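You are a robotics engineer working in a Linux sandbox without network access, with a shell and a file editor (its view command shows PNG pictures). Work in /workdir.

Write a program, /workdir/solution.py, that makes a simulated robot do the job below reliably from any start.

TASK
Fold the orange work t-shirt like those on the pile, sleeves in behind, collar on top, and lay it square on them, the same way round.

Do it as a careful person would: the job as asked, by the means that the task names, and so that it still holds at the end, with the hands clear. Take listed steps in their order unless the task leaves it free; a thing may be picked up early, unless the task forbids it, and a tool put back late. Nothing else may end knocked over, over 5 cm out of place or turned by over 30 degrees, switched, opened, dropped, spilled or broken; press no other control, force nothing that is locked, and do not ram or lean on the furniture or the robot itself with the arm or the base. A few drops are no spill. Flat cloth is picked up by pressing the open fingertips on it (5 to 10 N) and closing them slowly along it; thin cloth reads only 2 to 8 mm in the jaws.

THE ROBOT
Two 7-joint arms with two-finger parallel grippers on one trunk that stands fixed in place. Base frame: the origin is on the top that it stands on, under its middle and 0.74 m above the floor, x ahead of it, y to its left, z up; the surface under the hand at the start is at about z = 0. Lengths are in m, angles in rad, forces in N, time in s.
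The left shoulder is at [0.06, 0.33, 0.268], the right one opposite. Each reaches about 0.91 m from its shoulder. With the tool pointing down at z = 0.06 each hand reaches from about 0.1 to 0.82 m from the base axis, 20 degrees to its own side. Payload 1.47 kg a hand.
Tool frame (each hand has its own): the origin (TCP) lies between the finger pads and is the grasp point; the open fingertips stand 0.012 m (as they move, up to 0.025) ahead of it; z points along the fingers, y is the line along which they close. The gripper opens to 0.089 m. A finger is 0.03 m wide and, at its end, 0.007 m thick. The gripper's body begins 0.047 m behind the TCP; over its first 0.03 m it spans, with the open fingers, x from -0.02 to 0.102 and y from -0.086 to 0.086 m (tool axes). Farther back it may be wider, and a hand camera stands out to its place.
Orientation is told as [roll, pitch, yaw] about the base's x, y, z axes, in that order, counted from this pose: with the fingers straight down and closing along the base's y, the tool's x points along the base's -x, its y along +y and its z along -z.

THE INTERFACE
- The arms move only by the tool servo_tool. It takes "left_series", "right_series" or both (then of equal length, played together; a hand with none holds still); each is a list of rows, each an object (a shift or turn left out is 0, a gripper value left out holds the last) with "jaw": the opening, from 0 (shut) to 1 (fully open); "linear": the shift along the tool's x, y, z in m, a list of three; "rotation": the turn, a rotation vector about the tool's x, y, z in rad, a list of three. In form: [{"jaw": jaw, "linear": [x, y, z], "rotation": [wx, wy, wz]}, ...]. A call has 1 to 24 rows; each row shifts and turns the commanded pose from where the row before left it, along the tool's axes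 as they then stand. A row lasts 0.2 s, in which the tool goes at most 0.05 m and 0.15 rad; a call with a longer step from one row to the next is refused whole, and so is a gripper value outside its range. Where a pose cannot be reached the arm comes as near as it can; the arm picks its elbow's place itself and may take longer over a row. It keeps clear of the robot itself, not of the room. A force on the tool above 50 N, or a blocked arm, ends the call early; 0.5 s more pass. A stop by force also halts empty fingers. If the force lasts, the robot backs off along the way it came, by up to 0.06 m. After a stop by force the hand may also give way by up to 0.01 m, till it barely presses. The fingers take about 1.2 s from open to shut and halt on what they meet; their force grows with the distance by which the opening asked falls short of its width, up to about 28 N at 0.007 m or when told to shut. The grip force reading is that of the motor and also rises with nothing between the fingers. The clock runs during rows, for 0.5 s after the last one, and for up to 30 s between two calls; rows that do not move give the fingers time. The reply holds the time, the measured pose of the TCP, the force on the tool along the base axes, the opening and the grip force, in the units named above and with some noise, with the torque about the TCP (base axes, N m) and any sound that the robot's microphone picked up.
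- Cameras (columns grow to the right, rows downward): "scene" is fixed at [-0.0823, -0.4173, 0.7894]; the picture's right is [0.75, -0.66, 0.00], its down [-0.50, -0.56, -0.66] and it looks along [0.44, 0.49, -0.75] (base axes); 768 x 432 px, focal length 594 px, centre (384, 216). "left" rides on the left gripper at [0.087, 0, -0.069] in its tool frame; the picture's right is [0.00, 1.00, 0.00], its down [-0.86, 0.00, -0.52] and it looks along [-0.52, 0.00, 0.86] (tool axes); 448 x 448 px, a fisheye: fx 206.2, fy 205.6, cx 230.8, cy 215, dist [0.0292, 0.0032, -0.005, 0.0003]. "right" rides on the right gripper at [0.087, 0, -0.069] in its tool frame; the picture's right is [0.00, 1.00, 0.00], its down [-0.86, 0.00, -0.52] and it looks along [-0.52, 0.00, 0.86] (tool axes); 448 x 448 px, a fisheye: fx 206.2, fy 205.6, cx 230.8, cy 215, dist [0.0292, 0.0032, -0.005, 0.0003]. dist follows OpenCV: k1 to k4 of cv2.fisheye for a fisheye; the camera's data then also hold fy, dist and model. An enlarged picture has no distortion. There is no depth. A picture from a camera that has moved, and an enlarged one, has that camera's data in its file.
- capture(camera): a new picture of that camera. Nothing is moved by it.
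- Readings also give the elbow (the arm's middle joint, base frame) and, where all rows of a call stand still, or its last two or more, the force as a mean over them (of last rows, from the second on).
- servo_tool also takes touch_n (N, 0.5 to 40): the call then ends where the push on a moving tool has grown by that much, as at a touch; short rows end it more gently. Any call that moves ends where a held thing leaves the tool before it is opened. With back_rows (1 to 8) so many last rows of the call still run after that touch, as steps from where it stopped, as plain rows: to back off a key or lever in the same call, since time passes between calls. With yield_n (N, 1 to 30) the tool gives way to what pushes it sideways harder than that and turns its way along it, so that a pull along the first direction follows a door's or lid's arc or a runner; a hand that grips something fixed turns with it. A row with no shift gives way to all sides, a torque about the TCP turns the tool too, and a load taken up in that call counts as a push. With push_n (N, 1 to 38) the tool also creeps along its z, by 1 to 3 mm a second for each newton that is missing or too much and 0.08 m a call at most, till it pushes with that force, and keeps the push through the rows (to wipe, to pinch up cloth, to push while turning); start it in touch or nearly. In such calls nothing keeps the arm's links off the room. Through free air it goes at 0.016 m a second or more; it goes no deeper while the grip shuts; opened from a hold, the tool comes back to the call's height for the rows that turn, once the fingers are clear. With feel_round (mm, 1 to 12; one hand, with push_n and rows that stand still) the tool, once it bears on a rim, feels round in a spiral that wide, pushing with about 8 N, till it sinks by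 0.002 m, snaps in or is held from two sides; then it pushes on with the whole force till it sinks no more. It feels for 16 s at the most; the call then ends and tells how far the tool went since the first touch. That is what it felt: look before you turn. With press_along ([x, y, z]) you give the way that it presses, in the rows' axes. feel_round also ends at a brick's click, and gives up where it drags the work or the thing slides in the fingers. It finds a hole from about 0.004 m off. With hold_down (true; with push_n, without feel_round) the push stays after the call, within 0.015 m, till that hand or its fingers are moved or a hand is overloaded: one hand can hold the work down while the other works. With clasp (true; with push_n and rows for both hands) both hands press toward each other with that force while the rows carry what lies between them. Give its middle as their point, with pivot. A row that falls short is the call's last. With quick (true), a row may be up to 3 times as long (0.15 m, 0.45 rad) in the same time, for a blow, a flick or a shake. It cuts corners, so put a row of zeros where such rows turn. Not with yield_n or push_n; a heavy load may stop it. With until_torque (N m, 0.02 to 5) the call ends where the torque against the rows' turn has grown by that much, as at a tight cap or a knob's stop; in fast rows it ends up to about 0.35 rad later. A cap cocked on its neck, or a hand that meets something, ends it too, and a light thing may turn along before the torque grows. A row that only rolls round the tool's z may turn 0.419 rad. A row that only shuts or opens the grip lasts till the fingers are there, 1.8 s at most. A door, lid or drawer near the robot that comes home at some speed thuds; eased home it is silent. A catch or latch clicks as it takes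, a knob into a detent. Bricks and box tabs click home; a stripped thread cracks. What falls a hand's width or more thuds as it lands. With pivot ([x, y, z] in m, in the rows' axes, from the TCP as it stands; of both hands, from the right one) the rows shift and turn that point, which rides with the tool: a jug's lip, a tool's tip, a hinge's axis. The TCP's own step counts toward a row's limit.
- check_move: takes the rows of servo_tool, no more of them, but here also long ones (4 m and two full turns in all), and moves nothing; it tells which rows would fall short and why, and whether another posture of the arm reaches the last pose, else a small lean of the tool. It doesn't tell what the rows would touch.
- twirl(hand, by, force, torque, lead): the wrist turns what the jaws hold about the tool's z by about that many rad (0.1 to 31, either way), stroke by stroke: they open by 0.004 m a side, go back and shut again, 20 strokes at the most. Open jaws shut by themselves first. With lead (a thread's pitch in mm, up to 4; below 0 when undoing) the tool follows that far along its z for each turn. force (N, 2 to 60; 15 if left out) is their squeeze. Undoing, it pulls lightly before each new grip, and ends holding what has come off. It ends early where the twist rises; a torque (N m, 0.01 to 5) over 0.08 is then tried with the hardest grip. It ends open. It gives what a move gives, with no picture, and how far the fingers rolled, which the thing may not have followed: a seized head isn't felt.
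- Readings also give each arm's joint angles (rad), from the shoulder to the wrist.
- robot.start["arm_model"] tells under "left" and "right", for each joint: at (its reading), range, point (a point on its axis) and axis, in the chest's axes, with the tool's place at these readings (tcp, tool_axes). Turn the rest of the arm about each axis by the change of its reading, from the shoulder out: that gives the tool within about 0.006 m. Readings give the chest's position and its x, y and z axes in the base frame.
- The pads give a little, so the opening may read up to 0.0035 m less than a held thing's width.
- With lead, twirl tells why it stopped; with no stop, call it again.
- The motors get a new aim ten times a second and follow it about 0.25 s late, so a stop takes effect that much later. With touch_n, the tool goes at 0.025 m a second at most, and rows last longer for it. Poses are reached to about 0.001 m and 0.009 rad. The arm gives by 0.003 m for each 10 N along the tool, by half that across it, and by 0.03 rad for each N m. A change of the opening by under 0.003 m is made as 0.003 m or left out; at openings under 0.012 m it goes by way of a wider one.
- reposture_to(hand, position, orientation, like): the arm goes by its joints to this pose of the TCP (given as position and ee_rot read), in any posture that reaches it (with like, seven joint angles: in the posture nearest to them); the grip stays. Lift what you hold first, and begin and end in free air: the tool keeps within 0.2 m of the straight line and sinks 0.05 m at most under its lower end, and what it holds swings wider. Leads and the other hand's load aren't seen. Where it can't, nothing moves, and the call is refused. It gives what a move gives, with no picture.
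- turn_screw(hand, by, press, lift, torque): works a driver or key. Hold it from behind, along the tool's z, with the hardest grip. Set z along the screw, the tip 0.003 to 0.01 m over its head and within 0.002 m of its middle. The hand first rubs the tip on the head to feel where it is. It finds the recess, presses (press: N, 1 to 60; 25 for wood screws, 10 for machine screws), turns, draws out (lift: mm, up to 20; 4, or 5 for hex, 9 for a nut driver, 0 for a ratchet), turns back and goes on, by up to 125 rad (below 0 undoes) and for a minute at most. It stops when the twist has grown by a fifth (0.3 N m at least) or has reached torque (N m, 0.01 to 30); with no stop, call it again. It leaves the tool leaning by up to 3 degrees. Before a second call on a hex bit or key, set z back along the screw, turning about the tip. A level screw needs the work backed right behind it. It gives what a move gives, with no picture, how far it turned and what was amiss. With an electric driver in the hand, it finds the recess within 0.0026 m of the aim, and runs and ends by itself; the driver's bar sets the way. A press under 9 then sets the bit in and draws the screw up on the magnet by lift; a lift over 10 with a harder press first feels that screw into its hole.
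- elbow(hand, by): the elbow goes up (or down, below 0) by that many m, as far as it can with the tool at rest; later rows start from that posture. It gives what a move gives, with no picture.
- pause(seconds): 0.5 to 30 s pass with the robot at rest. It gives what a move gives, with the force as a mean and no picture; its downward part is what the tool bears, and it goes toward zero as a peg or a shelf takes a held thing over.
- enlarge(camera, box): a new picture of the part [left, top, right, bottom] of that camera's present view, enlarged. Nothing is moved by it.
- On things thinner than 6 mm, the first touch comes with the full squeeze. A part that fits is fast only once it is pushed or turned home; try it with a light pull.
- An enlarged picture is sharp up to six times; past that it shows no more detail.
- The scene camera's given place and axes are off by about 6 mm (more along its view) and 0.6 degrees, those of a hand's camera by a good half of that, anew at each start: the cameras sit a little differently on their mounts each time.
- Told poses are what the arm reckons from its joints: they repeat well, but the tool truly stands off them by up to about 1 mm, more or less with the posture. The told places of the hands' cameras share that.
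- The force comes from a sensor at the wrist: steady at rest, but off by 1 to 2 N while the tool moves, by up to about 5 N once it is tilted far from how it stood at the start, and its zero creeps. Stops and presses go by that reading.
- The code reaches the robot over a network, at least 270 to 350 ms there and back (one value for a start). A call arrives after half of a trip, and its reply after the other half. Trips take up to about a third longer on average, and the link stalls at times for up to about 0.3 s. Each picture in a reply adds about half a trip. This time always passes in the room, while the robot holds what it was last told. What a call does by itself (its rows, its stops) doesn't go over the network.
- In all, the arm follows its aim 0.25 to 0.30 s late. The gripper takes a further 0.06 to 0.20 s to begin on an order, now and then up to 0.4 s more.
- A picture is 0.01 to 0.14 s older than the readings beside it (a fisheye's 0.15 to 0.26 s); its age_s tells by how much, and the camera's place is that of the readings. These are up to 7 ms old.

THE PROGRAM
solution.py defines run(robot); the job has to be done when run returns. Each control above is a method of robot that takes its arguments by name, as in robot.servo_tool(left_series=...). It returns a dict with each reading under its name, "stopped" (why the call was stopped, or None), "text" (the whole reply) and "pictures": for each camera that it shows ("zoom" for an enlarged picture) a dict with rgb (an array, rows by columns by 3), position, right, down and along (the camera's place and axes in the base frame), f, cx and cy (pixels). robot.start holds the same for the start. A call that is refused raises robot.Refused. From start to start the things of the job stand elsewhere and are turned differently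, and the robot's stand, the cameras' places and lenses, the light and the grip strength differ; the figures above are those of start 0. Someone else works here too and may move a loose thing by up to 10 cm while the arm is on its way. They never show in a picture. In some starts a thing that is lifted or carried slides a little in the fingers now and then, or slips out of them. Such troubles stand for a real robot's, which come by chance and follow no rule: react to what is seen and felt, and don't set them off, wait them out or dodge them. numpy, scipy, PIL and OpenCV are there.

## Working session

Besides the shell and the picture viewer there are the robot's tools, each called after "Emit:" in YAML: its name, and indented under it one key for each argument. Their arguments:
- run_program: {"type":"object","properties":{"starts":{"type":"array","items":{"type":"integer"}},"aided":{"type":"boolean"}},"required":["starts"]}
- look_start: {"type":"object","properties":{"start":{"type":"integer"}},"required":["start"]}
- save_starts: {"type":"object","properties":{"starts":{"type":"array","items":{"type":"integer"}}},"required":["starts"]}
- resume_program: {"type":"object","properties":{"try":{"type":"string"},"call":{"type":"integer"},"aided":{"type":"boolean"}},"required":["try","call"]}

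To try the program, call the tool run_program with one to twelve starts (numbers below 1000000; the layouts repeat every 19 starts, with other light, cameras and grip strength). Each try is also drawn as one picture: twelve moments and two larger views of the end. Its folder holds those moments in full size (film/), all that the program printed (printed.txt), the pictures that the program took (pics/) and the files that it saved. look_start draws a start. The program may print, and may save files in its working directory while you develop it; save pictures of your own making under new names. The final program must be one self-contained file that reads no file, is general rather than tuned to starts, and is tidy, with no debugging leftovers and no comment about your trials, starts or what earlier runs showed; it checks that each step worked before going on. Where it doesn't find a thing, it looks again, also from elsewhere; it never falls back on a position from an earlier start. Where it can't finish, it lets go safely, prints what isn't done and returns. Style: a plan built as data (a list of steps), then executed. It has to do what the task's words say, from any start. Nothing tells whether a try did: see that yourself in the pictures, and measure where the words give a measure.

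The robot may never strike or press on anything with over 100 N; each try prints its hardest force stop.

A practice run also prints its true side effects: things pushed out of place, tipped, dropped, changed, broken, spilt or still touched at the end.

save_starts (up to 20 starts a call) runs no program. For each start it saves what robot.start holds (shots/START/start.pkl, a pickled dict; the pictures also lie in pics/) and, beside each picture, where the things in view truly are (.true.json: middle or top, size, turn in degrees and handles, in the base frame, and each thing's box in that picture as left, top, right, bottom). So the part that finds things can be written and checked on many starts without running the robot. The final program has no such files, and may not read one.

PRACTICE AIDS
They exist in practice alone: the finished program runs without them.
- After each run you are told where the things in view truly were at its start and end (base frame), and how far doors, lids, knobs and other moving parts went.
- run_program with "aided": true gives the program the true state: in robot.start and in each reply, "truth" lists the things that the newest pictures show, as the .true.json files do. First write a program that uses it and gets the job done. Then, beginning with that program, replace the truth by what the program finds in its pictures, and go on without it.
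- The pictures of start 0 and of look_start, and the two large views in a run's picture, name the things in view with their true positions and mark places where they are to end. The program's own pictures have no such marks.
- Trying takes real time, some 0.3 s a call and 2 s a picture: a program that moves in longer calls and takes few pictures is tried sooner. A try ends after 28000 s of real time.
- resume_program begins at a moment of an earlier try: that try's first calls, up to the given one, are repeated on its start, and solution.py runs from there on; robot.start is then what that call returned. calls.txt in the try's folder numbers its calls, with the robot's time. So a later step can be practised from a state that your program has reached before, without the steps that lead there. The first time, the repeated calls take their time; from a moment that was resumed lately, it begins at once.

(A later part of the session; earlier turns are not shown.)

View /workdir/tmp/a.jpg

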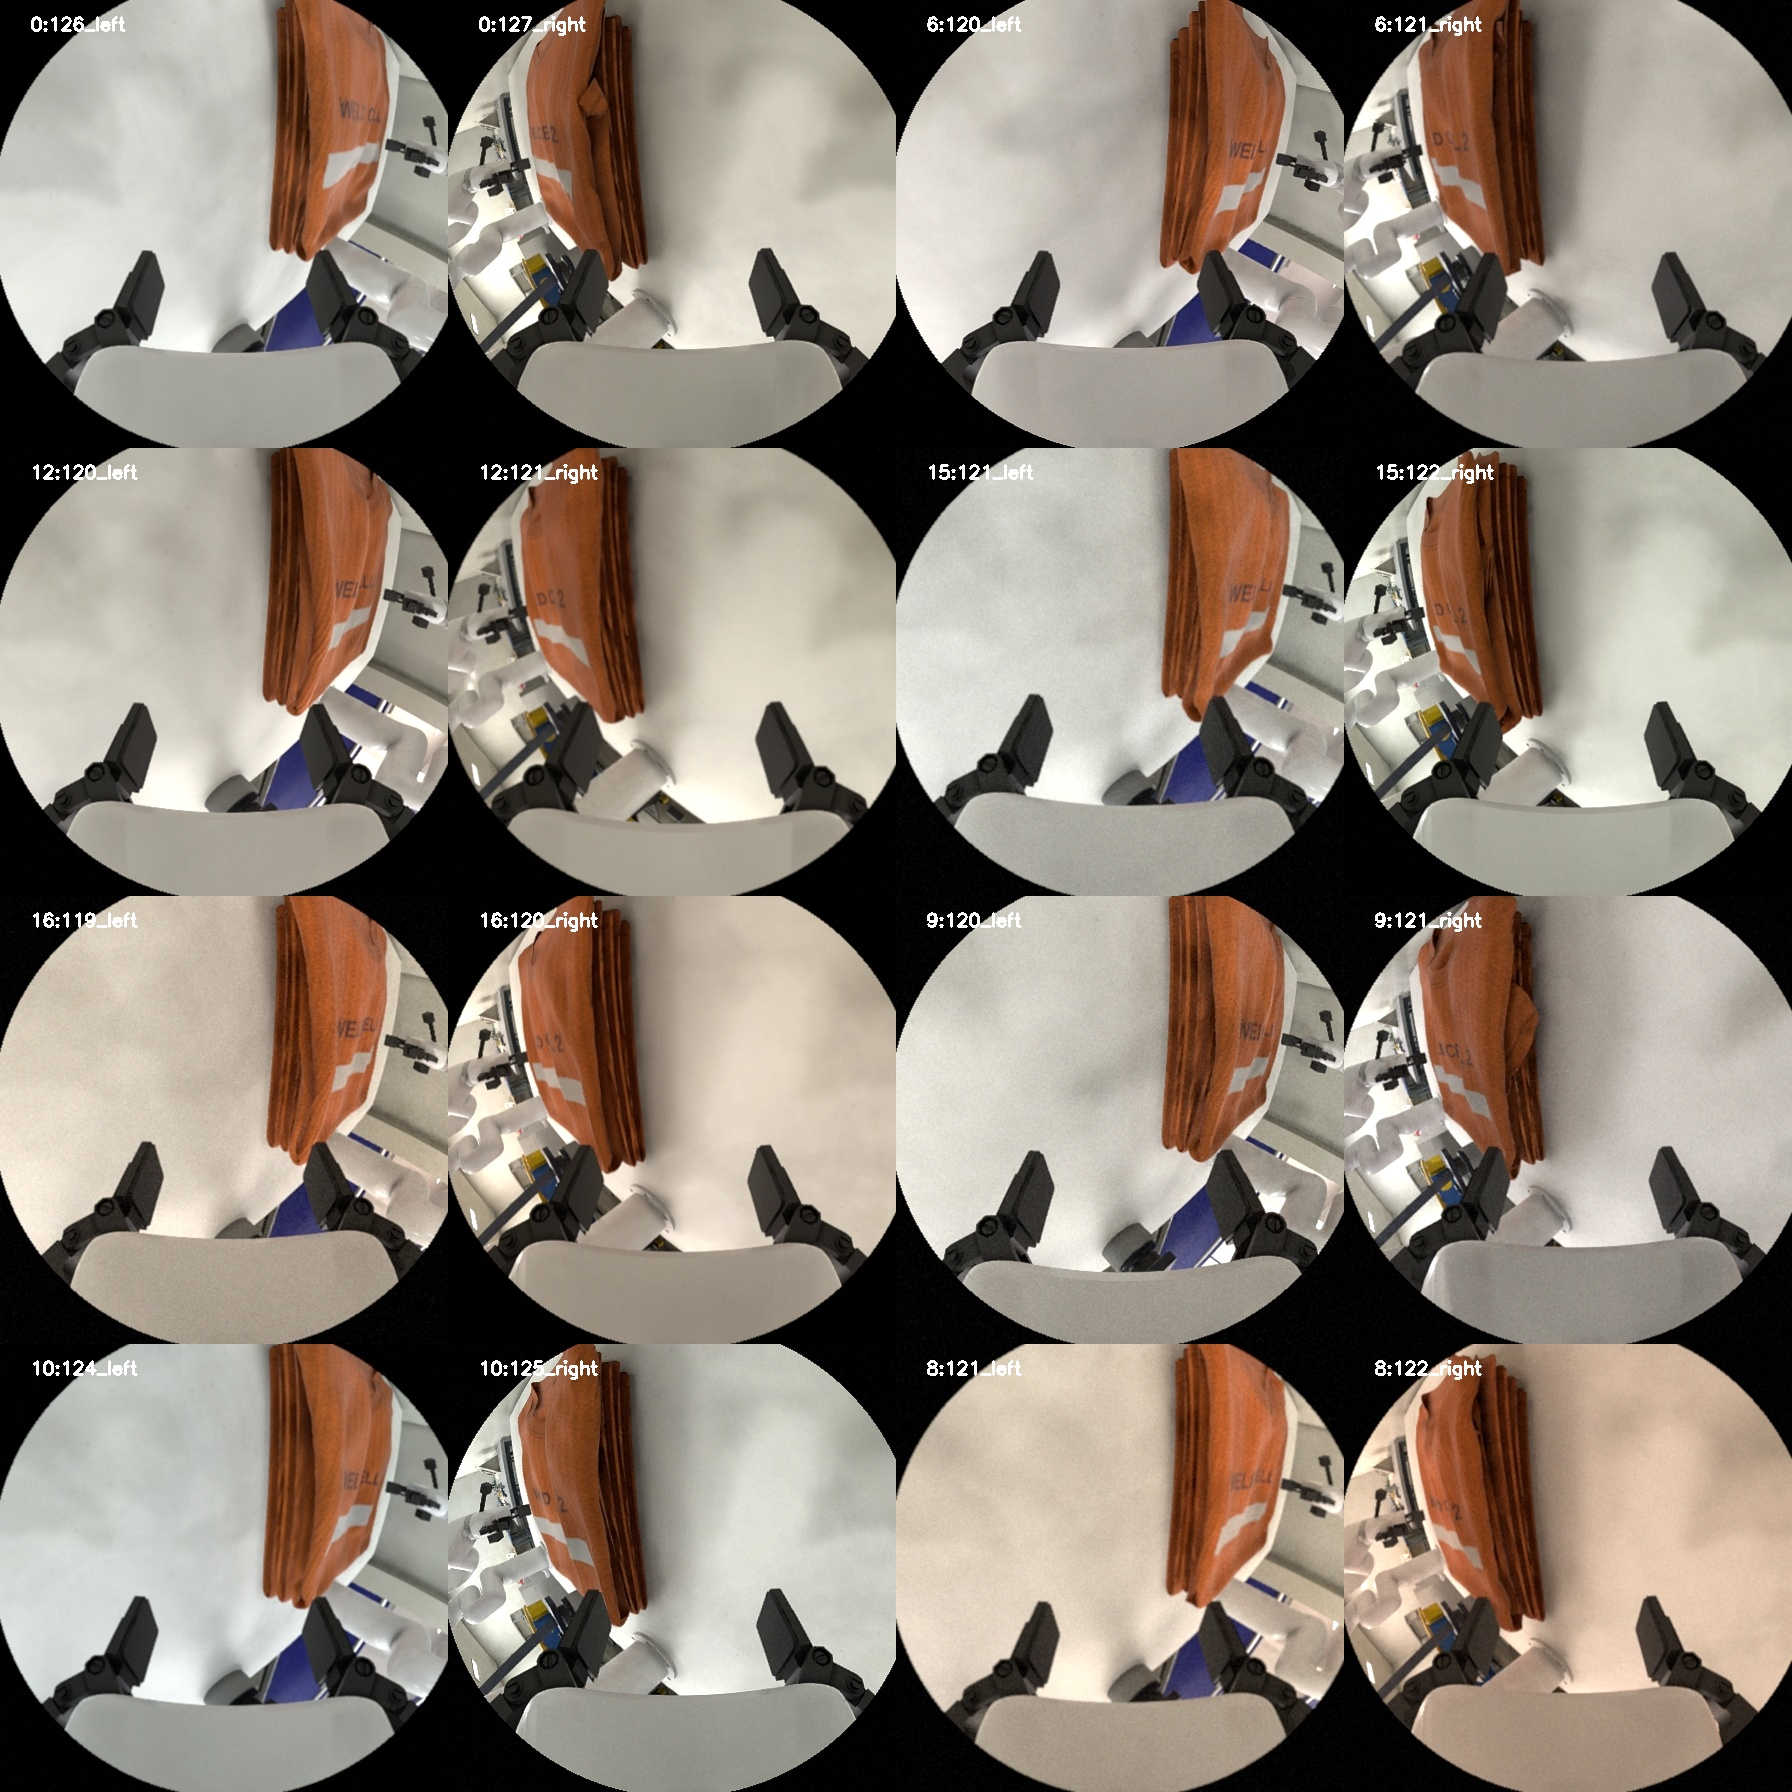

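```bash
cd /workdir; for s in 14 7 18; do echo "=== $s"; cat runs/026_start$s/printed.txt | tail -3; grep -n "REPOSTURE" runs/026_start$s/log.txt | cut -c1-250; grep -n -B14 -A6 "STOPPED" runs/026_start$s/log.txt | cut -c1-260 | tail -24; done
```

```text
=== 14
variant 4 {'apart': 0.22, 'end_z': 0.05, 'inn': 0.026, 'gapn': 0.055}
Not done: slide the pile over (stopped in row 9 (right hand): the force on the tool passed its limit at 50 N (the readings are from after the stop); the commanded pose is now the measured one)
70:REPOSTURE right [-0.633, -0.789, 0.3, 2.571, 0.0, 1.323, 0.808] -> [-0.557, -0.723, 0.176, 2.583, 0.124, 1.272, 0.682] [0.3206, -0.4206, 0.2495] None
123-PIC left 11 lies_folded:666/_run_code:88 | [] | [([[0.33, 0.327, 0.007], [0.416, 0.312, 0.008], [0.499, 0.193, 0.019], [0.417, 0.259, 0.026]], [0.361, 0.322, 0.015], 0.059)]
124-SEEN see_shirt [0.339, 0.143] 87.6 deg box [-0.117, -0.16] [0.229, 0.13]
125-== see_stripe:444/see_pile:447 t=148.5 real 1969 
126-    r [0.3408, -0.6198, 0.442] F [0.1, 0.6, 0.1] M [-0.08, 0.02, 0.0] w 0.0883 0.1 q [-0.44, -0.19, -0.3, 1.62, -0.06, 1.71, -0.75]
127-PIC right 6 see_stripe:444/see_pile:447 | [([0.246, -0.62, 0.029], 5.0), ([0.249, -0.611, 0.009], 3.0)] | [([[0.33, 0.327, 0.007], [0.416, 0.312, 0.008], [0.499, 0.193, 0.019], [0.417, 0.259, 0.026]], [0.361, 0.322, 0.015], 0.059)]
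128-SEEN see_pile [0.247, -0.62] 5.4 deg box [-0.17, -0.136] [0.177, 0.136]
129-== see_stripe:444/see_pile:447 t=150.4 real 1972 
130-    r [0.3273, -0.6192, 0.4413] F [-0.3, 0.0, 0.2] M [0.01, -0.04, 0.0] w 0.0883 0.1 q [-0.44, -0.23, -0.31, 1.65, -0.07, 1.71, -0.76]
131-PIC right 7 see_stripe:444/see_pile:447 | [([0.246, -0.62, 0.029], 5.0), ([0.249, -0.611, 0.009], 3.0)] | [([[0.33, 0.327, 0.007], [0.416, 0.312, 0.008], [0.499, 0.193, 0.019], [0.417, 0.259, 0.026]], [0.361, 0.322, 0.015], 0.059)]
132-SEEN see_pile [0.246, -0.621] 5.4 deg box [-0.171, -0.136] [0.176, 0.137]
133-== shove:524/fetch_pile:684 t=156.9 real 1981 
134-    r [0.0249, -0.6308, 0.088] F [-0.3, 0.2, 0.1] M [-0.04, -0.05, -0.03] w 0.0883 0.1 q [-1.21, -0.33, -0.6, 2.78, -0.05, 0.69, 1.32]
135-== shove:525/fetch_pile:684 t=160.2 real 1984 
136-    r [0.0253, -0.6314, 0.0258] F [0.1, -0.3, 0.1] M [0.03, 0.01, -0.02] w 0.0883 0.0 q [-1.05, -0.06, -0.7, 2.8, 0.26, 0.44, 1.06]
137:== shove:526/fetch_pile:684 t=162.9 real 1989 STOPPED stopped in row 9 (right hand): the force on the tool passed its limit at 50 N (the readings are from after the stop); the commanded pose is now the measured one
138-    r [0.1267, -0.6157, 0.0246] F [-1.1, -0.5, 2.1] M [0.09, -0.03, 0.01] w 0.0893 0.7 q [-0.9, -0.11, -0.5, 2.89, 0.32, 0.35, 1.41]
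139-== stand_back:539/_run_code:88 t=164.8 real 1992 
140-    l [0.4313, 0.1695, 0.4425] F [0.2, -0.3, 0.2] M [0.04, 0.03, 0.0] w 0.089 0.0 q [-0.11, -0.2, 0.44, 1.61, 0.08, 1.71, 0.33]
141-    r [0.1255, -0.6141, 0.1987] F [-0.4, 0.1, -0.4] M [-0.03, -0.08, -0.02] w 0.0883 0.0 q [-1.13, -0.66, -0.3, 2.69, -0.03, 1.05, 1.76]
142-== stand_back:543/_run_code:88 t=170.2 real 1998 
143-    l [0.42, 0.2001, 0.4394] F [0.3, -0.2, 0.4] M [0.03, 0.06, 0.01] w 0.089 0.1 q [-0.1, -0.27, 0.36, 1.69, 0.1, 1.71, 0.25]
=== 7
variant 7 {'spine_in': 0.014, 'spine_gap': 0.036, 'draw': 0.02}
Not done: slide the pile over (stopped in row 10 (right hand): the force on the tool passed its limit at 50 N (the readings are from after the stop); the commanded pose is now the measured one)
70:REPOSTURE right [-0.633, -0.789, 0.3, 2.571, 0.0, 1.325, 0.808] -> [-0.552, -0.724, 0.18, 2.583, 0.12, 1.276, 0.689] [0.3197, -0.4191, 0.2498] None
123-PIC left 11 lies_folded:666/_run_code:88 | [] | [([[0.314, 0.324, 0.007], [0.417, 0.315, 0.009], [0.489, 0.184, 0.021], [0.216, 0.208, 0.018]], [0.364, 0.383, 0.002], 0.041)]
124-SEEN see_shirt [0.349, 0.142] 85.0 deg box [-0.113, -0.14] [0.249, 0.138]
125-== see_stripe:444/see_pile:447 t=152.9 real 2039 
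126-    r [0.3404, -0.6196, 0.4409] F [-0.5, 0.1, -0.5] M [-0.02, -0.07, 0.01] w 0.0888 0.0 q [-0.43, -0.19, -0.32, 1.62, -0.06, 1.71, -0.74]
127-PIC right 6 see_stripe:444/see_pile:447 | [([0.229, -0.594, 0.029], 8.0), ([0.231, -0.582, 0.009], 5.0)] | [([[0.314, 0.324, 0.007], [0.417, 0.315, 0.009], [0.489, 0.184, 0.021], [0.216, 0.208, 0.018]], [0.364, 0.383, 0.002], 0.041)]
128-SEEN see_pile [0.235, -0.591] 8.1 deg box [-0.169, -0.136] [0.175, 0.135]
129-== see_stripe:444/see_pile:447 t=154.5 real 2042 
130-    r [0.315, -0.5906, 0.4414] F [-0.5, 0.5, 0.1] M [-0.09, -0.06, 0.02] w 0.0888 0.1 q [-0.42, -0.33, -0.28, 1.74, -0.09, 1.72, -0.7]
131-PIC right 7 see_stripe:444/see_pile:447 | [([0.229, -0.594, 0.029], 8.0), ([0.231, -0.582, 0.009], 5.0)] | [([[0.314, 0.324, 0.007], [0.417, 0.315, 0.009], [0.489, 0.184, 0.021], [0.216, 0.208, 0.018]], [0.364, 0.383, 0.002], 0.041)]
132-SEEN see_pile [0.233, -0.59] 8.1 deg box [-0.169, -0.135] [0.175, 0.135]
133-== shove:524/fetch_pile:684 t=160.5 real 2049 
134-    r [0.0127, -0.6037, 0.0874] F [-0.6, 0.4, -0.2] M [-0.07, -0.08, 0.01] w 0.0888 0.0 q [-1.31, -0.42, -0.58, 2.84, -0.12, 0.73, 1.26]
135-== shove:525/fetch_pile:684 t=164.0 real 2053 
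136-    r [0.0133, -0.6048, 0.0244] F [-0.3, 0.7, -0.1] M [-0.12, -0.04, 0.0] w 0.0888 0.2 q [-1.14, -0.14, -0.7, 2.88, 0.13, 0.44, 1.05]
137:== shove:526/fetch_pile:684 t=166.6 real 2058 STOPPED stopped in row 10 (right hand): the force on the tool passed its limit at 50 N (the readings are from after the stop); the commanded pose is now the measured one
138-    r [0.1142, -0.582, 0.0258] F [-1.7, -0.7, 1.3] M [0.05, -0.11, 0.04] w 0.0896 0.1 q [-1.02, -0.24, -0.46, 3.0, 0.18, 0.35, 1.45]
139-== stand_back:539/_run_code:88 t=168.5 real 2060 
140-    l [0.4309, 0.1699, 0.4399] F [0.1, 0.3, -0.5] M [-0.04, 0.01, 0.0] w 0.0888 0.0 q [-0.16, -0.2, 0.48, 1.62, 0.1, 1.71, 0.32]
141-    r [0.114, -0.5812, 0.1982] F [-0.2, 0.4, -0.3] M [-0.07, -0.03, 0.0] w 0.0888 0.0 q [-1.23, -0.79, -0.24, 2.78, -0.01, 1.12, 1.69]
142-== stand_back:543/_run_code:88 t=173.9 real 2066 
143-    l [0.4202, 0.2003, 0.4402] F [0.0, 0.3, -0.2] M [-0.04, -0.01, -0.01] w 0.0888 0.0 q [-0.15, -0.28, 0.39, 1.69, 0.1, 1.71, 0.24]
=== 18
variant 9 {'width': 0.246, 'near': 0.217, 'far_z': 0.447, 'apart': 0.2, 'draw': 0.03}
Not done: slide the pile over (stopped in row 10 (right hand): the force on the tool passed its limit at 50 N (the readings are from after the stop); the commanded pose is now the measured one)
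70:REPOSTURE right [-0.633, -0.796, 0.3, 2.567, 0.0, 1.332, 0.808] -> [-0.555, -0.723, 0.182, 2.581, 0.12, 1.272, 0.691] [0.3207, -0.4196, 0.2493] None
93:REPOSTURE left [0.294, -0.051, 0.3, 1.468, 0.0, 1.71, 0.594] -> [0.218, -0.035, 0.367, 1.463, 0.01, 1.71, 0.588] [0.4299, 0.0788, 0.4406] None
126-== see_stripe:444/see_pile:447 t=152.1 real 1995 
127-    r [0.34, -0.6197, 0.4408] F [-0.3, 0.0, 0.2] M [0.0, -0.05, 0.02] w 0.0888 0.0 q [-0.4, -0.2, -0.34, 1.63, -0.07, 1.7, -0.74]
128-PIC right 6 see_stripe:444/see_pile:447 | [([0.204, -0.596, 0.029], -2.0)] | [([[0.339, 0.326, 0.016], [0.392, 0.322, 0.013], [0.461, 0.165, 0.011], [0.43, 0.26, 0.024]], [0.364, 0.378, 0.002], 0.042)]
129-SEEN see_pile [0.207, -0.594] -2.1 deg box [-0.169, -0.136] [0.177, 0.136]
130-== see_stripe:444/see_pile:447 t=153.9 real 1998 
131-    r [0.2874, -0.5924, 0.4407] F [-0.2, 0.0, 0.1] M [0.01, -0.02, 0.02] w 0.0888 0.0 q [-0.41, -0.4, -0.32, 1.79, -0.12, 1.72, -0.73]
132-PIC right 7 see_stripe:444/see_pile:447 | [([0.204, -0.596, 0.029], -2.0), ([0.21, -0.596, 0.009], -5.0)] | [([[0.339, 0.326, 0.016], [0.392, 0.322, 0.013], [0.461, 0.165, 0.011], [0.43, 0.26, 0.024]], [0.364, 0.378, 0.002], 0.042)]
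133-SEEN see_pile [0.206, -0.593] -2.2 deg box [-0.17, -0.135] [0.176, 0.138]
134-== shove:524/fetch_pile:684 t=157.9 real 2004 
135-    r [0.2975, -0.5885, 0.2948] F [-0.7, 0.2, 0.3] M [-0.03, -0.1, 0.02] w 0.0888 0.0 q [-0.75, -0.44, -0.07, 2.27, -0.03, 1.31, 1.04]
136-== shove:524/fetch_pile:684 t=162.0 real 2007 
137-    r [-0.014, -0.5875, 0.0865] F [-0.2, 0.0, 0.2] M [0.01, -0.03, 0.02] w 0.0888 0.1 q [-1.42, -0.48, -0.6, 2.88, -0.17, 0.72, 1.36]
138-== shove:525/fetch_pile:684 t=165.3 real 2011 
139-    r [-0.0143, -0.5876, 0.0238] F [0.0, 0.0, 0.2] M [0.01, 0.0, 0.02] w 0.0888 0.0 q [-1.23, -0.19, -0.76, 2.92, 0.04, 0.42, 1.17]
140:== shove:526/fetch_pile:684 t=168.1 real 2016 STOPPED stopped in row 10 (right hand): the force on the tool passed its limit at 50 N (the readings are from after the stop); the commanded pose is now the measured one
141-    r [0.1009, -0.5979, 0.0227] F [-0.1, -0.5, 2.3] M [0.1, -0.1, 0.0] w 0.0897 0.8 q [-0.98, -0.18, -0.54, 2.95, 0.22, 0.35, 1.44]
142-== stand_back:539/_run_code:88 t=170.1 real 2019 
143-    l [0.4288, 0.1704, 0.4403] F [0.1, 0.2, 0.1] M [-0.03, 0.02, 0.0] w 0.0888 0.0 q [0.14, -0.19, 0.22, 1.63, 0.04, 1.7, 0.37]
144-    r [0.0998, -0.5963, 0.199] F [-0.1, -0.2, 0.3] M [0.02, -0.02, 0.03] w 0.0888 0.0 q [-1.22, -0.74, -0.3, 2.74, -0.05, 1.1, 1.74]
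145-== stand_back:543/_run_code:88 t=175.4 real 2024 
146-    l [0.4198, 0.2, 0.4391] F [-0.1, 0.2, 0.1] M [-0.03, 0.0, -0.02] w 0.0888 0.0 q [0.12, -0.26, 0.18, 1.7, 0.05, 1.7, 0.3]
```

```bash
cd /workdir; for s in 1; do echo "=== $s"; cat runs/026_start$s/printed.txt | tail -3; grep -n "REPOSTURE" runs/026_start$s/log.txt | cut -c1-250; grep -n -B24 -A6 "STOPPED" runs/026_start$s/log.txt | cut -c1-260 | tail -34; done; for s in 0 6 12 15 16 9 10 8 14 7 18; do echo $s; grep -A2 "== fold_in_half" runs/026_start$s/log.txt | tail -2 | sed 's/F .* q/q/' ; done
```

```text
=== 1
variant 1 {'apart': 0.22, 'draw': 0.03}
Not done: fold it in half (stopped in row 11 (left hand): the arm was blocked (arm near the other arm); the commanded pose is now the measured one)
70:REPOSTURE right [-0.633, -0.798, 0.3, 2.569, 0.0, 1.333, 0.808] -> [-0.555, -0.73, 0.18, 2.581, 0.124, 1.279, 0.688] [0.3194, -0.4189, 0.2509] None
89-== lies_face_down:611/lies_as_strip:637 t=112.8 real 1582 
90-    l [0.4302, 0.0804, 0.4413] F [0.0, 0.4, -0.6] M [-0.06, 0.02, 0.01] w 0.0888 0.0 q [0.11, -0.04, 0.47, 1.46, 0.01, 1.71, 0.58]
91-PIC left 7 lies_face_down:611/lies_as_strip:637 | [([0.258, -0.683, 0.029], -4.0), ([0.263, -0.685, 0.009], -7.0)] | [([[0.344, 0.421, 0.01], [0.443, 0.427, 0.016], [0.49, -0.132, 0.002], [0.402, -0.131, 0.013]], [0.327, -0.24, 0.002], 0.038)]
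92-SEEN see_shirt [0.355, 0.087] -91.7 deg box [-0.344, -0.147] [0.346, 0.17]
93-== pinch:455/fold_in_half:646 t=117.2 real 1588 
94-    l [0.4347, -0.2242, 0.0914] F [0.3, 0.0, 0.2] M [0.0, 0.05, 0.01] w 0.05 0.1 q [0.71, 0.89, 0.44, 1.19, -0.37, 1.14, 1.13]
95-    r [0.2248, -0.2126, 0.091] F [-0.1, 0.1, -0.1] M [0.0, 0.01, 0.0] w 0.05 0.0 q [0.12, -0.79, 0.55, 3.02, 0.53, 1.0, 0.2]
96-PIC left 8 pinch:458/fold_in_half:646 | [] | [([[0.344, 0.421, 0.01], [0.443, 0.427, 0.016], [0.49, -0.132, 0.002], [0.402, -0.131, 0.013]], [0.327, -0.24, 0.002], 0.038)]
97-PIC right 3 pinch:458/fold_in_half:646 | [] | [([[0.344, 0.421, 0.01], [0.443, 0.427, 0.016], [0.49, -0.132, 0.002], [0.402, -0.131, 0.013]], [0.327, -0.24, 0.002], 0.038)]
98-== press_and_shut:476/pinch:461 t=120.1 real 1612 
99-    l [0.4345, -0.2219, 0.0266] F [0.2, 1.0, 4.9] M [0.06, 0.07, 0.02] w 0.0504 0.7 q [0.72, 0.96, 0.4, 1.24, -0.4, 1.01, 1.15]
100-    r [0.2258, -0.2146, 0.027] F [-1.6, 0.7, 6.6] M [0.2, 0.0, 0.05] w 0.0504 1.6 q [0.13, -0.44, 0.6, 3.08, 0.6, 0.6, 0.17]
101-== press_and_shut:483/pinch:461 t=129.5 real 1810 
102-    l [0.434, -0.2213, 0.0528] F [-0.6, 0.1, 0.2] M [0.01, 0.07, -0.01] w 0.0044 27.9 q [0.71, 0.92, 0.41, 1.24, -0.38, 1.05, 1.13]
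103-    r [0.2249, -0.216, 0.0542] F [1.0, 0.4, -0.5] M [0.0, 0.0, 0.02] w 0.0044 2.7 q [0.14, -0.62, 0.56, 3.07, 0.56, 0.79, 0.2]
104-PINCH {'left': ([0.433, -0.222], 'fix 0.003', [0.307, 0.088]), 'right': ([0.225, -0.216], 'fix -0.003', [0.307, -0.121])}
105-PIC left 9 _peek:818/fold_in_half:649 | [] | [([[0.344, 0.408, 0.01], [0.442, 0.413, 0.016], [0.501, -0.139, 0.002], [0.401, -0.151, 0.012]], [0.326, -0.233, 0.018], 0.047)]
106-PIC right 4 _peek:818/fold_in_half:649 | [] | [([[0.344, 0.408, 0.01], [0.442, 0.413, 0.016], [0.501, -0.139, 0.002], [0.401, -0.151, 0.012]], [0.326, -0.233, 0.018], 0.047)]
107-== fold_in_half:658/_run_code:88 t=132.2 real 1878 
108-    l [0.4348, -0.3188, 0.0559] F [-2.7, 0.6, -0.1] M [0.06, 0.14, -0.01] w 0.0044 28.3 q [0.84, 1.08, 0.38, 1.01, -0.41, 0.88, 1.19]
109-    r [0.2191, -0.3139, 0.0557] F [3.0, 0.2, -0.2] M [0.0, -0.05, 0.02] w 0.0044 2.6 q [-0.18, -0.58, 0.36, 3.06, 0.25, 0.93, -0.06]
110-== fold_in_half:659/_run_code:88 t=136.4 real 1957 
111-    l [0.4452, 0.0165, 0.2419] F [-0.5, 0.1, -0.2] M [-0.06, 0.06, 0.0] w 0.0044 28.2 q [0.21, 0.14, 0.48, 1.84, -0.02, 1.24, 0.66]
112-    r [0.2291, 0.0224, 0.2417] F [1.1, -0.1, -0.4] M [-0.01, 0.05, 0.0] w 0.0044 2.3 q [0.02, -0.51, 0.95, 2.26, 0.45, 1.23, 0.77]
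113:== fold_in_half:659/_run_code:88 t=139.6 real 2013 STOPPED stopped in row 11 (left hand): the arm was blocked (arm near the other arm); the commanded pose is now the measured one
114-    l [0.4512, 0.2583, 0.1021] F [-0.4, 0.7, -0.2] M [-0.15, 0.06, 0.01] w 0.0044 27.9 q [-0.06, 0.06, 0.23, 2.34, 0.02, 0.89, 0.12]
115-    r [0.2343, 0.2633, 0.1045] F [-0.1, 0.5, -1.1] M [-0.07, -0.06, -0.01] w 0.0032 28.7 q [-1.21, -0.86, 2.23, 1.48, 0.71, 1.16, 0.92]
116-== stand_back:538/_run_code:88 t=141.6 real 2046 
117-    l [0.4517, 0.2561, 0.0918] F [-0.7, 0.2, 0.4] M [-0.06, 0.11, 0.0] w 0.0044 27.7 q [-0.05, -0.0, 0.24, 2.48, -0.0, 0.66, 0.16]
118-    r [0.2356, 0.2635, 0.0926] F [1.3, 0.1, -0.2] M [-0.02, 0.03, -0.02] w 0.0032 27.4 q [-1.21, -0.87, 2.23, 1.5, 0.73, 1.13, 0.91]
119-== stand_back:539/_run_code:88 t=144.2 real 2087 
0
    l [0.4594, 0.3257, 0.0419] q [-0.46, 0.23, 0.47, 2.36, -0.16, 0.73, 0.08]
    r [0.2465, 0.3395, 0.0431] q [0.93, 1.14, 0.74, 1.02, -0.72, 1.19, 1.64]
6
    l [0.4573, 0.3335, 0.0431] q [-0.06, 0.2, 0.05, 2.38, -0.02, 0.72, -0.02]
    r [0.2376, 0.3367, 0.0404] q [-1.44, -1.15, 2.37, 1.04, 0.74, 1.2, 1.05]
12
    l [0.4654, 0.3263, 0.0432] q [-0.36, 0.23, 0.36, 2.34, -0.12, 0.74, 0.03]
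    r [0.2464, 0.3442, 0.0452] q [0.93, 1.13, 0.73, 1.04, -0.71, 1.16, 1.66]
15
    l [0.4807, 0.3148, 0.0446] q [-0.31, 0.27, 0.34, 2.28, -0.13, 0.76, 0.05]
    r [0.2512, 0.3307, 0.0434] q [0.91, 1.12, 0.74, 1.05, -0.71, 1.2, 1.66]
16
    l [0.4782, 0.3274, 0.0414] q [-0.3, 0.27, 0.3, 2.3, -0.12, 0.74, 0.02]
    r [0.2567, 0.3398, 0.0471] q [0.91, 1.12, 0.73, 1.04, -0.71, 1.16, 1.65]
9
    l [0.4629, 0.3309, 0.0446] q [-0.1, 0.21, 0.1, 2.35, -0.03, 0.73, -0.03]
    r [0.2451, 0.3361, 0.0451] q [-1.44, -1.14, 2.36, 1.03, 0.76, 1.21, 1.04]
10
    l [0.4612, 0.3181, 0.0438] q [-0.25, 0.22, 0.27, 2.36, -0.09, 0.73, 0.02]
    r [0.2543, 0.3452, 0.0461] q [0.91, 1.13, 0.74, 1.04, -0.74, 1.15, 1.67]
8
    l [0.4569, 0.3262, 0.0434] q [-0.27, 0.2, 0.27, 2.38, -0.08, 0.72, 0.01]
    r [0.2297, 0.3356, 0.0412] q [0.95, 1.12, 0.71, 1.05, -0.69, 1.19, 1.67]
14
    l [0.4646, 0.3229, 0.0447] q [-0.18, 0.22, 0.19, 2.35, -0.05, 0.74, -0.01]
    r [0.2516, 0.3317, 0.0434] q [0.91, 1.13, 0.74, 1.04, -0.71, 1.2, 1.65]
7
    l [0.4726, 0.3277, 0.0424] q [-0.31, 0.25, 0.31, 2.31, -0.11, 0.74, 0.02]
    r [0.2571, 0.3355, 0.0458] q [0.9, 1.12, 0.73, 1.05, -0.71, 1.17, 1.65]
18
    l [0.4544, 0.3329, 0.0436] q [-0.01, 0.19, 0.01, 2.38, -0.01, 0.72, -0.05]
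    r [0.2526, 0.3353, 0.0451] q [0.91, 1.12, 0.74, 1.05, -0.71, 1.18, 1.64]
```

```bash
cd /workdir; for s in 0 1 6 12 15 16 9 10 8 14 7 18; do echo $s; grep -A2 "== fold_in_half" runs/026_start$s/log.txt | grep "^    r" | sed 's/F .* q/q/' ; done; cat dev/probe.py; cat dev/near.py; cat dev/kin.py
```

```text
0
    r [0.2132, -0.3117, 0.0554] q [-0.12, -0.58, 0.3, 3.07, 0.2, 0.94, 0.02]
    r [0.2304, 0.0253, 0.2408] q [0.1, -0.44, 0.9, 2.26, 0.37, 1.19, 0.86]
    r [0.2465, 0.3395, 0.0431] q [0.93, 1.14, 0.74, 1.02, -0.72, 1.19, 1.64]
1
    r [0.2191, -0.3139, 0.0557] q [-0.18, -0.58, 0.36, 3.06, 0.25, 0.93, -0.06]
    r [0.2291, 0.0224, 0.2417] q [0.02, -0.51, 0.95, 2.26, 0.45, 1.23, 0.77]
    r [0.2343, 0.2633, 0.1045] q [-1.21, -0.86, 2.23, 1.48, 0.71, 1.16, 0.92]
6
    r [0.2136, -0.3168, 0.0552] q [-0.16, -0.58, 0.33, 3.07, 0.22, 0.94, -0.03]
    r [0.2259, 0.0217, 0.238] q [0.05, -0.5, 0.94, 2.28, 0.43, 1.21, 0.8]
    r [0.2376, 0.3367, 0.0404] q [-1.44, -1.15, 2.37, 1.04, 0.74, 1.2, 1.05]
12
    r [0.1981, -0.3131, 0.0561] q [-0.1, -0.59, 0.29, 3.07, 0.19, 1.0, 0.04]
    r [0.2464, 0.3442, 0.0452] q [0.93, 1.13, 0.73, 1.04, -0.71, 1.16, 1.66]
15
    r [0.2044, -0.3007, 0.0556] q [-0.08, -0.59, 0.36, 3.07, 0.24, 0.97, 0.1]
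    r [0.231, 0.0546, 0.2396] q [0.04, -0.34, 1.01, 2.18, 0.32, 1.16, 0.97]
    r [0.2512, 0.3307, 0.0434] q [0.91, 1.12, 0.74, 1.05, -0.71, 1.2, 1.66]
16
    r [0.2098, -0.3064, 0.0567] q [-0.11, -0.58, 0.33, 3.06, 0.22, 0.96, 0.06]
    r [0.2329, 0.0278, 0.2435] q [0.06, -0.45, 0.93, 2.25, 0.39, 1.2, 0.87]
    r [0.2567, 0.3398, 0.0471] q [0.91, 1.12, 0.73, 1.04, -0.71, 1.16, 1.65]
9
    r [0.2155, -0.3112, 0.056] q [-0.18, -0.59, 0.39, 3.06, 0.27, 0.95, -0.03]
    r [0.2313, 0.0241, 0.2415] q [0.01, -0.5, 0.96, 2.26, 0.44, 1.22, 0.8]
    r [0.2451, 0.3361, 0.0451] q [-1.44, -1.14, 2.36, 1.03, 0.76, 1.21, 1.04]
10
    r [0.2051, -0.3142, 0.0556] q [-0.1, -0.58, 0.26, 3.07, 0.18, 0.97, 0.04]
    r [0.2321, 0.0553, 0.2813] q [0.04, -0.37, 0.96, 2.08, 0.32, 1.28, 0.96]
    r [0.2543, 0.3452, 0.0461] q [0.91, 1.13, 0.74, 1.04, -0.74, 1.15, 1.67]
8
    r [0.1899, -0.3072, 0.0558] q [-0.04, -0.58, 0.27, 3.07, 0.17, 1.02, 0.11]
    r [0.2103, 0.0268, 0.2391] q [0.19, -0.45, 0.86, 2.28, 0.37, 1.19, 0.92]
    r [0.2297, 0.3356, 0.0412] q [0.95, 1.12, 0.71, 1.05, -0.69, 1.19, 1.67]
14
    r [0.2097, -0.3024, 0.0562] q [-0.1, -0.58, 0.36, 3.06, 0.24, 0.96, 0.07]
    r [0.2318, 0.0261, 0.2403] q [0.05, -0.46, 0.93, 2.25, 0.4, 1.2, 0.85]
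    r [0.2516, 0.3317, 0.0434] q [0.91, 1.13, 0.74, 1.04, -0.71, 1.2, 1.65]
7
    r [0.2128, -0.3049, 0.0565] q [-0.11, -0.58, 0.35, 3.06, 0.24, 0.95, 0.06]
    r [0.2358, 0.0266, 0.242] q [0.07, -0.44, 0.92, 2.25, 0.38, 1.19, 0.87]
    r [0.2571, 0.3355, 0.0458] q [0.9, 1.12, 0.73, 1.05, -0.71, 1.17, 1.65]
18
    r [0.2187, -0.3093, 0.0559] q [-0.1, -0.58, 0.28, 3.06, 0.2, 0.92, 0.03]
    r [0.2362, 0.0233, 0.2416] q [0.09, -0.44, 0.89, 2.26, 0.37, 1.19, 0.85]
    r [0.2526, 0.3353, 0.0451] q [0.91, 1.12, 0.74, 1.05, -0.71, 1.18, 1.64]

def run(robot):
    arms = Arms(robot)
    def go(tag, ways, **k):
        try: arms.move(ways, **k); ok = "ok"
        except Trouble as t: ok = str(t)
        r = arms.reading
        print(tag, ok, [l for l in r["text"].split("\n") if "short" in l], r["left_position"], r["right_position"], np.round(r["left_joint angles"], 2).tolist(), np.round(r["right_joint angles"], 2).tolist())
        return ok == "ok" and "short" not in r["text"]
    def park(): go("park", {"left": [Pose((0.42, 0.25, 0.3), PI, 0.045)], "right": [Pose((0.40, -0.3, 0.3), PI, 0.045)]})
    park()
    for opening in (0.045, 0.007):
        go("spine", {"left": [Pose((0.24, 0.15, 0.3), PI, opening), Pose((0.27, 0.0, 0.075), PI)], "right": [Pose((0.48, -0.1, 0.26), PI, opening), Pose((0.48, 0.0, 0.075), PI)]})
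        for sep in (0.19, 0.18, 0.17, 0.16, 0.15, 0.14):
            if not go("sep %.2f" % sep, {"right": [Pose((0.27 + sep, 0.0, 0.075), PI)]}): break
        go("up", {"left": [Pose((0.25, 0.15, 0.3), PI)], "right": [Pose((0.48, -0.1, 0.26), PI)]})
    for sep in (0.2, 0.18, 0.165):
        def P(x, y, z, turn, lean=None):
            return {h: [Pose(at((x, y) + s * sep / 2 * heading(turn), z), PI + turn, None, None if lean is None else needed_lean(h, at((x, y) + s * sep / 2 * heading(turn), z)) + lean)] for h, s in (("left", -1), ("right", 1))}
        go("hang %.3f" % sep, P(0.39, 0.1, 0.45, 0)); go("turn", P(0.5, -0.19, 0.45, -QUARTER)); go("land", P(0.59, -0.19, 0.37, -QUARTER, (0.3, 0))); go("end", P(0.235, -0.19, 0.085, -QUARTER))
        go("up", {"left": [Pose((0.36, 0.0, 0.3), 2.0), Pose((0.26, 0.15, 0.3), PI)], "right": [Pose((0.36, -0.3, 0.3), 2.0), Pose((0.48, -0.1, 0.3), PI)]})
    park()
    for x in (0.23, 0.255, 0.28):
        def Q(y, z, dx=0): return {"left": [Pose((x + 0.2 + dx, y - 0.012, z), PI - 0.06)], "right": [Pose((x + dx, y, z), PI - 0.06)]}
        go("start %.3f" % x, Q(-0.23, 0.2, -0.033)); go("drag", Q(-0.35, 0.075, -0.04)); go("apex", Q(0.0, 0.25, -0.02))
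        for y, z in ((0.26, 0.085), (0.3, 0.075), (0.33, 0.07), (0.36, 0.07)):
            if not go("y %.2f" % y, Q(y, z)): break
        go("back", Q(0.05, 0.25))
    park()
    go("far", {"right": [Pose((0.3, -0.6, 0.3), PI), Pose((0.3, -0.6, 0.3), QUARTER), Pose((0.38, -0.35, 0.12), QUARTER), Pose((0.45, -0.17, 0.44), PI)]})
    r = arms.reading
    a = angle_of(np.subtract(r["right_position"], SHOULDERS["right"]))
    r = robot.reposture_to(hand="right", position=r["right_position"], orientation=r["right_ee_rot"], like=[a, -0.2, 0, 1.7, 0, 1.6, a])
    print(r["text"]); print(list(r))
    arms.reading = r; arms.pose["right"] = arms.measured("right")
    go("after", {"right": [Pose((0.48, -0.1, 0.26), PI), Pose((0.48, 0.0, 0.09), PI)]})
    park()
import sys,re,glob,pickle; sys.path.insert(0,'/workdir/dev')
import numpy as np, kin
np.set_printoptions(precision=3,suppress=True,linewidth=200)
def skeleton(arm,q):
    P,R,pts,ax=arm.fk(np.array(q))
    def foot(i,p): return pts[i]+ax[i]*((p-pts[i])@ax[i])
    sh=pts[1]-ax[1]*((pts[1]-pts[0])@ax[1]); sh=foot(0,pts[1])
    def meet(i,j):
        A=np.stack([ax[i],-ax[j]],1); t=np.linalg.lstsq(A,pts[j]-pts[i],rcond=None)[0]; return pts[i]+t[0]*ax[i],pts[j]+t[1]*ax[j]
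    s,_=meet(0,1); u,e=meet(2,3); _,f=meet(3,4); w,_=meet(4,5); _,w7=meet(5,6)
    return dict(upper=(s,u),elbow=(u,e),off=(e,f),fore=(f,w),wrist=(w,w7),hand=(w7,P-0.07*R[:,2]),cam=(P-0.07*R[:,2],P-0.07*R[:,2]+0.10*R[:,0]),base=(s,s*[1,1,0]))
def seg(a,b):
    t=np.linspace(0,1,25)[:,None]; A=a[0]+t*(a[1]-a[0]); B=b[0]+t*(b[1]-b[0]); return np.linalg.norm(A[:,None]-B[None],axis=2).min()
def gaps(L,Rr,n=3):
    return sorted([(round(seg(a,b),3),'L'+i,'R'+j) for i,a in L.items() for j,b in Rr.items()])[:n]
if __name__=='__main__':
    rows=[]
    for f in sorted(glob.glob('/workdir/runs/0[12]*/log.txt')):
        n=int(f.split('start')[1].split('/')[0])
        try: S=pickle.load(open('/workdir/shots/%d/start.pkl'%n,'rb'))
        except: continue
        A={'l':kin.Arm('left',S),'r':kin.Arm('right',S)}; q={'l':S['left_joint angles'],'r':S['right_joint angles']}
        for b in open(f).read().split('== ')[1:]:
            for h,v in re.findall(r'\n    ([lr]) .* q (\[.*\])',b): q[h]=eval(v)
            g=gaps(skeleton(A['l'],q['l']),skeleton(A['r'],q['r']))
            bad='other arm' in b
            if bad or g[0][0]<0.15: rows.append((g[0][0],bad,f.split('/')[3],b.split()[0],g))
    for r in sorted(rows,key=lambda r:r[0]): print(str(r[1:]).replace('np.float64',''))
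    S=pickle.load(open('/workdir/shots/5/start.pkl','rb'))
    print(skeleton(kin.Arm('left',S),[-0.17,0.05,0.38,2.44,-0.02,0.66,-1.39])); print(skeleton(kin.Arm('right',S),[1.58,0.66,-0.34,1.57,0.24,0.97,-0.36]))
import numpy as np, pickle
from scipy.spatial.transform import Rotation as Rot
from scipy.optimize import least_squares
DOWN = np.diag([-1.0, 1.0, -1.0])
def rot(roll=0.0, pitch=0.0, yaw=0.0):
    return Rot.from_euler("xyz", [roll, pitch, yaw]).as_matrix() @ DOWN
S = pickle.load(open('/workdir/shots/1/start.pkl','rb'))
def rod(a, t):
    K = np.array([[0,-a[2],a[1]],[a[2],0,-a[0]],[-a[1],a[0],0]])
    return np.eye(3) + np.sin(t)*K + (1-np.cos(t))*K@K
class Arm:
    def __init__(s, h, start=S):
        m = start['arm_model'][h]; c = np.array(start['chest position'])
        s.at = np.array(m['at']); s.rng = np.array(m['range']); s.pt = np.array(m['point'])+c; s.ax = np.array(m['axis']); s.ax/=np.linalg.norm(s.ax,axis=1)[:,None]
        s.tcp = np.array(m['tcp'])+c; s.R = Rot.from_matrix(np.array(m['tool_axes'])).as_matrix()
    def fk(s, q):
        R, t = np.eye(3), np.zeros(3); pts=[]; axs=[]
        for i in range(7):
            pts.append(R@s.pt[i]+t); axs.append(R@s.ax[i])
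            Q = rod(s.ax[i], q[i]-s.at[i]); t = t + R@(s.pt[i]-Q@s.pt[i]); R = R@Q
        return R@s.tcp+t, R@s.R, np.array(pts), np.array(axs)
    def ik(s, p, R, q0, it=100):
        q = np.array(q0, float)
        for _ in range(it):
            P, Q, pts, axs = s.fk(q)
            e = np.r_[p-P, 0.3*Rot.from_matrix(R@Q.T).as_rotvec()]
            if np.linalg.norm(e) < 3e-4: break
            J = np.vstack([np.cross(axs, P-pts).T, 0.3*axs.T])
            dq = J.T@np.linalg.solve(J@J.T+4e-4*np.eye(6), e)
            dq *= min(1, 0.3/np.abs(dq).max())
            q = np.clip(q+dq, s.rng[:,0], s.rng[:,1])
        return q, np.linalg.norm(e)
if __name__ == '__main__':
    np.set_printoptions(precision=3, suppress=True, linewidth=200)
    for h in ('left','right'):
        a = Arm(h); print(h, a.fk(np.zeros(7))); print(a.fk(a.at)[:2], S['arm_model'][h]['tool_axes'])
```

```bash
cd /workdir; for s in 0 6 12 15 16 9 10 8; do echo $s; grep -A1 "== shove:52[456]/fetch" runs/026_start$s/log.txt | grep "^    r" | head -4| sed 's/M .* q/q/' ; done; for d in runs/024_start*; do echo $d;  grep -A1 "== shove" $d/log.txt | grep "^    r" | head -3| sed 's/M .* q/q/'; done
```

```text
0
    r [0.3087, -0.5621, 0.3034] F [0.0, 0.0, 0.1] q [-0.76, -0.47, 0.01, 2.27, 0.0, 1.34, 1.1]
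    r [0.0468, -0.5511, 0.0864] F [0.0, 0.0, 0.0] q [-1.5, -0.74, -0.37, 3.09, -0.12, 0.76, 1.74]
    r [0.0462, -0.551, 0.0237] F [-0.3, -0.1, 0.2] q [-1.37, -0.39, -0.49, 3.14, -0.05, 0.35, 1.64]
    r [0.1545, -0.6158, 0.0185] F [0.0, 0.0, 0.1] q [-0.75, -0.06, -0.52, 2.88, 0.44, 0.29, 1.52]
6
    r [-0.0087, -0.7172, 0.0877] F [-0.3, 0.0, 0.4] q [-1.0, 0.05, -0.8, 2.43, 0.26, 0.77, 0.86]
    r [-0.0077, -0.7181, 0.0244] F [0.0, 0.3, 0.1] q [-1.07, 0.28, -0.7, 2.44, 0.56, 0.64, 0.63]
    r [0.1546, -0.6441, 0.0213] F [-0.1, -1.4, 4.1] q [-0.7, 0.02, -0.59, 2.76, 0.48, 0.37, 1.32]
    r [0.4175, -0.7933, 0.0887] F [0.0, 0.3, 0.1] q [-0.61, 0.69, -0.43, 1.51, 0.35, 1.16, 0.15]
12
    r [0.3107, -0.6617, 0.303] F [-0.2, 0.0, 0.0] q [-0.57, -0.22, -0.32, 2.05, -0.07, 1.31, 0.92]
    r [0.0612, -0.6567, 0.0858] F [-0.3, 0.2, 0.0] q [-1.01, -0.28, -0.66, 2.75, -0.02, 0.61, 1.64]
    r [0.0621, -0.6564, 0.0233] F [-0.4, -0.1, 0.2] q [-0.84, 0.01, -0.75, 2.76, 0.44, 0.39, 1.29]
    r [0.155, -0.6955, 0.0175] F [-0.5, 0.3, -0.2] q [-0.73, 0.19, -0.59, 2.57, 0.63, 0.45, 1.25]
15
    r [0.3071, -0.6533, 0.2935] F [0.4, -0.1, 0.0] q [-0.63, -0.25, -0.26, 2.11, -0.06, 1.28, 0.91]
    r [0.0446, -0.6559, 0.0861] F [0.6, 0.0, -0.2] q [-1.05, -0.25, -0.67, 2.71, 0.0, 0.66, 1.36]
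    r [0.0444, -0.6559, 0.0239] F [0.6, 0.1, -0.2] q [-0.92, 0.03, -0.73, 2.73, 0.41, 0.46, 1.04]
    r [0.1579, -0.6345, 0.018] F [0.9, 0.1, -0.5] q [-0.72, 0.0, -0.55, 2.8, 0.5, 0.33, 1.39]
16
    r [0.0918, -0.6207, 0.0863] F [-0.5, 0.0, 0.0] q [-1.05, -0.38, -0.55, 2.83, -0.05, 0.66, 1.49]
    r [0.0928, -0.6204, 0.0235] F [-0.7, -0.5, 0.0] q [-0.86, -0.1, -0.68, 2.86, 0.26, 0.39, 1.23]
    r [0.1545, -0.5866, 0.0182] F [-0.5, -0.2, -0.2] q [-0.77, -0.15, -0.51, 2.97, 0.32, 0.28, 1.56]
    r [0.3917, -0.792, 0.0854] F [-0.3, 0.0, 0.0] q [-0.64, 0.64, -0.43, 1.61, 0.38, 1.12, 0.33]
9
    r [0.0428, -0.7022, 0.086] F [-0.2, 0.0, 0.0] q [-0.9, -0.06, -0.78, 2.55, 0.18, 0.68, 1.22]
    r [0.043, -0.7019, 0.0231] F [-0.1, -0.1, -0.2] q [-0.93, 0.19, -0.71, 2.55, 0.56, 0.55, 0.91]
    r [0.1564, -0.673, 0.018] F [-0.3, 0.0, -0.2] q [-0.69, 0.12, -0.61, 2.66, 0.6, 0.41, 1.3]
    r [0.3833, -0.8669, 0.0871] F [0.3, 0.1, 0.4] q [-0.72, 0.87, -0.53, 1.24, 0.48, 1.29, 0.28]
10
    r [0.2923, -0.5722, 0.2924] F [0.0, 0.2, -0.5] q [-0.85, -0.49, 0.03, 2.31, 0.02, 1.32, 1.0]
    r [-0.0508, -0.569, 0.0836] F [0.0, 0.3, -0.1] q [-1.53, -0.47, -0.64, 2.87, -0.19, 0.75, 1.22]
    r [-0.0491, -0.5698, 0.0211] F [-0.1, 0.3, 0.0] q [-1.34, -0.18, -0.79, 2.91, 0.03, 0.44, 1.03]
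    r [0.1561, -0.5796, 0.0154] F [-0.2, 0.3, -0.1] q [-0.84, -0.15, -0.41, 2.99, 0.39, 0.26, 1.53]
8
    r [0.3046, -0.6521, 0.3062] F [0.3, -0.2, 0.3] q [-0.61, -0.27, -0.27, 2.08, -0.07, 1.31, 0.98]
    r [0.0245, -0.6428, 0.0883] F [0.2, 0.1, -0.1] q [-1.14, -0.34, -0.67, 2.79, -0.08, 0.62, 1.68]
    r [0.0252, -0.6432, 0.0255] F [0.2, 0.0, 0.0] q [-0.91, -0.05, -0.82, 2.81, 0.34, 0.37, 1.35]
    r [0.1562, -0.7073, 0.021] F [0.5, 0.5, 0.6] q [-0.72, 0.2, -0.6, 2.55, 0.65, 0.45, 1.29]
runs/024_start10
runs/024_start11
runs/024_start13
    r [0.3091, -0.6502, 0.2919] F [0.4, 0.0, -0.1] q [0.77, 0.76, -2.06, 2.07, 0.66, 1.51, 0.54]
    r [0.0743, -0.641, 0.07] F [0.5, 0.0, -0.4] q [0.3, 0.76, -1.84, 2.74, 1.14, 1.01, 1.02]
    r [0.075, -0.6413, 0.022] F [0.4, -0.2, -0.2] q [0.12, 0.65, -1.56, 2.74, 1.29, 0.84, 0.92]
runs/024_start17
    r [0.0541, -0.7158, 0.0677] F [0.4, 0.0, 0.3] q [0.12, -0.32, -1.79, 2.47, -0.28, 0.7, 1.3]
    r [0.0548, -0.7162, 0.0192] F [0.1, -0.2, 0.3] q [0.39, -0.44, -2.09, 2.48, -0.45, 0.58, 1.4]
    r [0.1383, -0.6435, 0.0145] F [0.5, 0.5, 1.5] q [0.28, -0.25, -1.79, 2.77, -0.26, 0.35, 1.67]
runs/024_start18
runs/024_start2
    r [0.2987, -0.6133, 0.2923] F [0.1, 0.8, -0.4] q [-0.22, -0.44, -0.54, 2.21, -0.22, 1.32, 1.2]
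    r [-0.0085, -0.61, 0.0693] F [-0.6, 0.0, -0.2] q [-0.88, -0.56, -1.16, 2.82, -0.56, 0.7, 1.73]
    r [-0.008, -0.6107, 0.0213] F [0.3, 0.4, -0.5] q [-0.58, -0.36, -1.49, 2.84, -0.51, 0.45, 1.66]
runs/024_start3
    r [0.2996, -0.576, 0.2923] F [-0.2, 0.4, -0.5] q [-0.04, -0.58, -0.6, 2.28, -0.32, 1.36, 1.36]
    r [-0.0091, -0.5744, 0.0701] F [-0.2, 0.3, 0.0] q [-0.94, -0.87, -1.23, 2.89, -0.86, 0.92, 1.87]
    r [-0.0094, -0.576, 0.0219] F [0.0, 0.7, 0.1] q [-0.76, -0.7, -1.51, 2.89, -1.0, 0.68, 1.91]
runs/024_start4
    r [0.0778, -0.6841, 0.0712] F [-0.1, -0.3, 0.5] q [-0.18, -0.46, -1.48, 2.61, -0.48, 0.67, 1.75]
    r [0.0783, -0.685, 0.0227] F [0.0, -0.2, 0.5] q [0.17, -0.43, -1.87, 2.62, -0.54, 0.5, 1.76]
    r [0.1397, -0.6493, 0.018] F [-0.1, -0.1, 0.2] q [0.22, -0.32, -1.76, 2.76, -0.47, 0.35, 2.02]
runs/024_start5
runs/024_start7
    r [0.013, -0.6042, 0.0697] F [-0.7, 0.5, -0.8] q [-0.7, -0.77, -1.29, 2.8, -0.8, 0.87, 1.75]
    r [0.0142, -0.6047, 0.0215] F [-0.4, 0.3, -0.2] q [-0.5, -0.61, -1.57, 2.82, -0.89, 0.64, 1.77]
    r [0.1392, -0.564, 0.0158] F [-0.8, 0.0, -0.3] q [-0.33, -0.46, -1.37, 3.01, -0.87, 0.38, 2.3]
runs/024_start8
    r [0.3049, -0.6544, 0.3011] F [0.9, 0.6, -0.4] q [0.07, -0.4, -0.84, 2.08, -0.29, 1.34, 1.17]
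    r [0.0242, -0.645, 0.0684] F [-0.2, 0.3, -0.3] q [-0.61, -0.53, -1.29, 2.76, -0.6, 0.64, 2.04]
    r [0.0252, -0.6457, 0.0201] F [0.2, 0.1, 0.2] q [-0.25, -0.37, -1.68, 2.78, -0.55, 0.4, 1.98]
runs/024_start9
```

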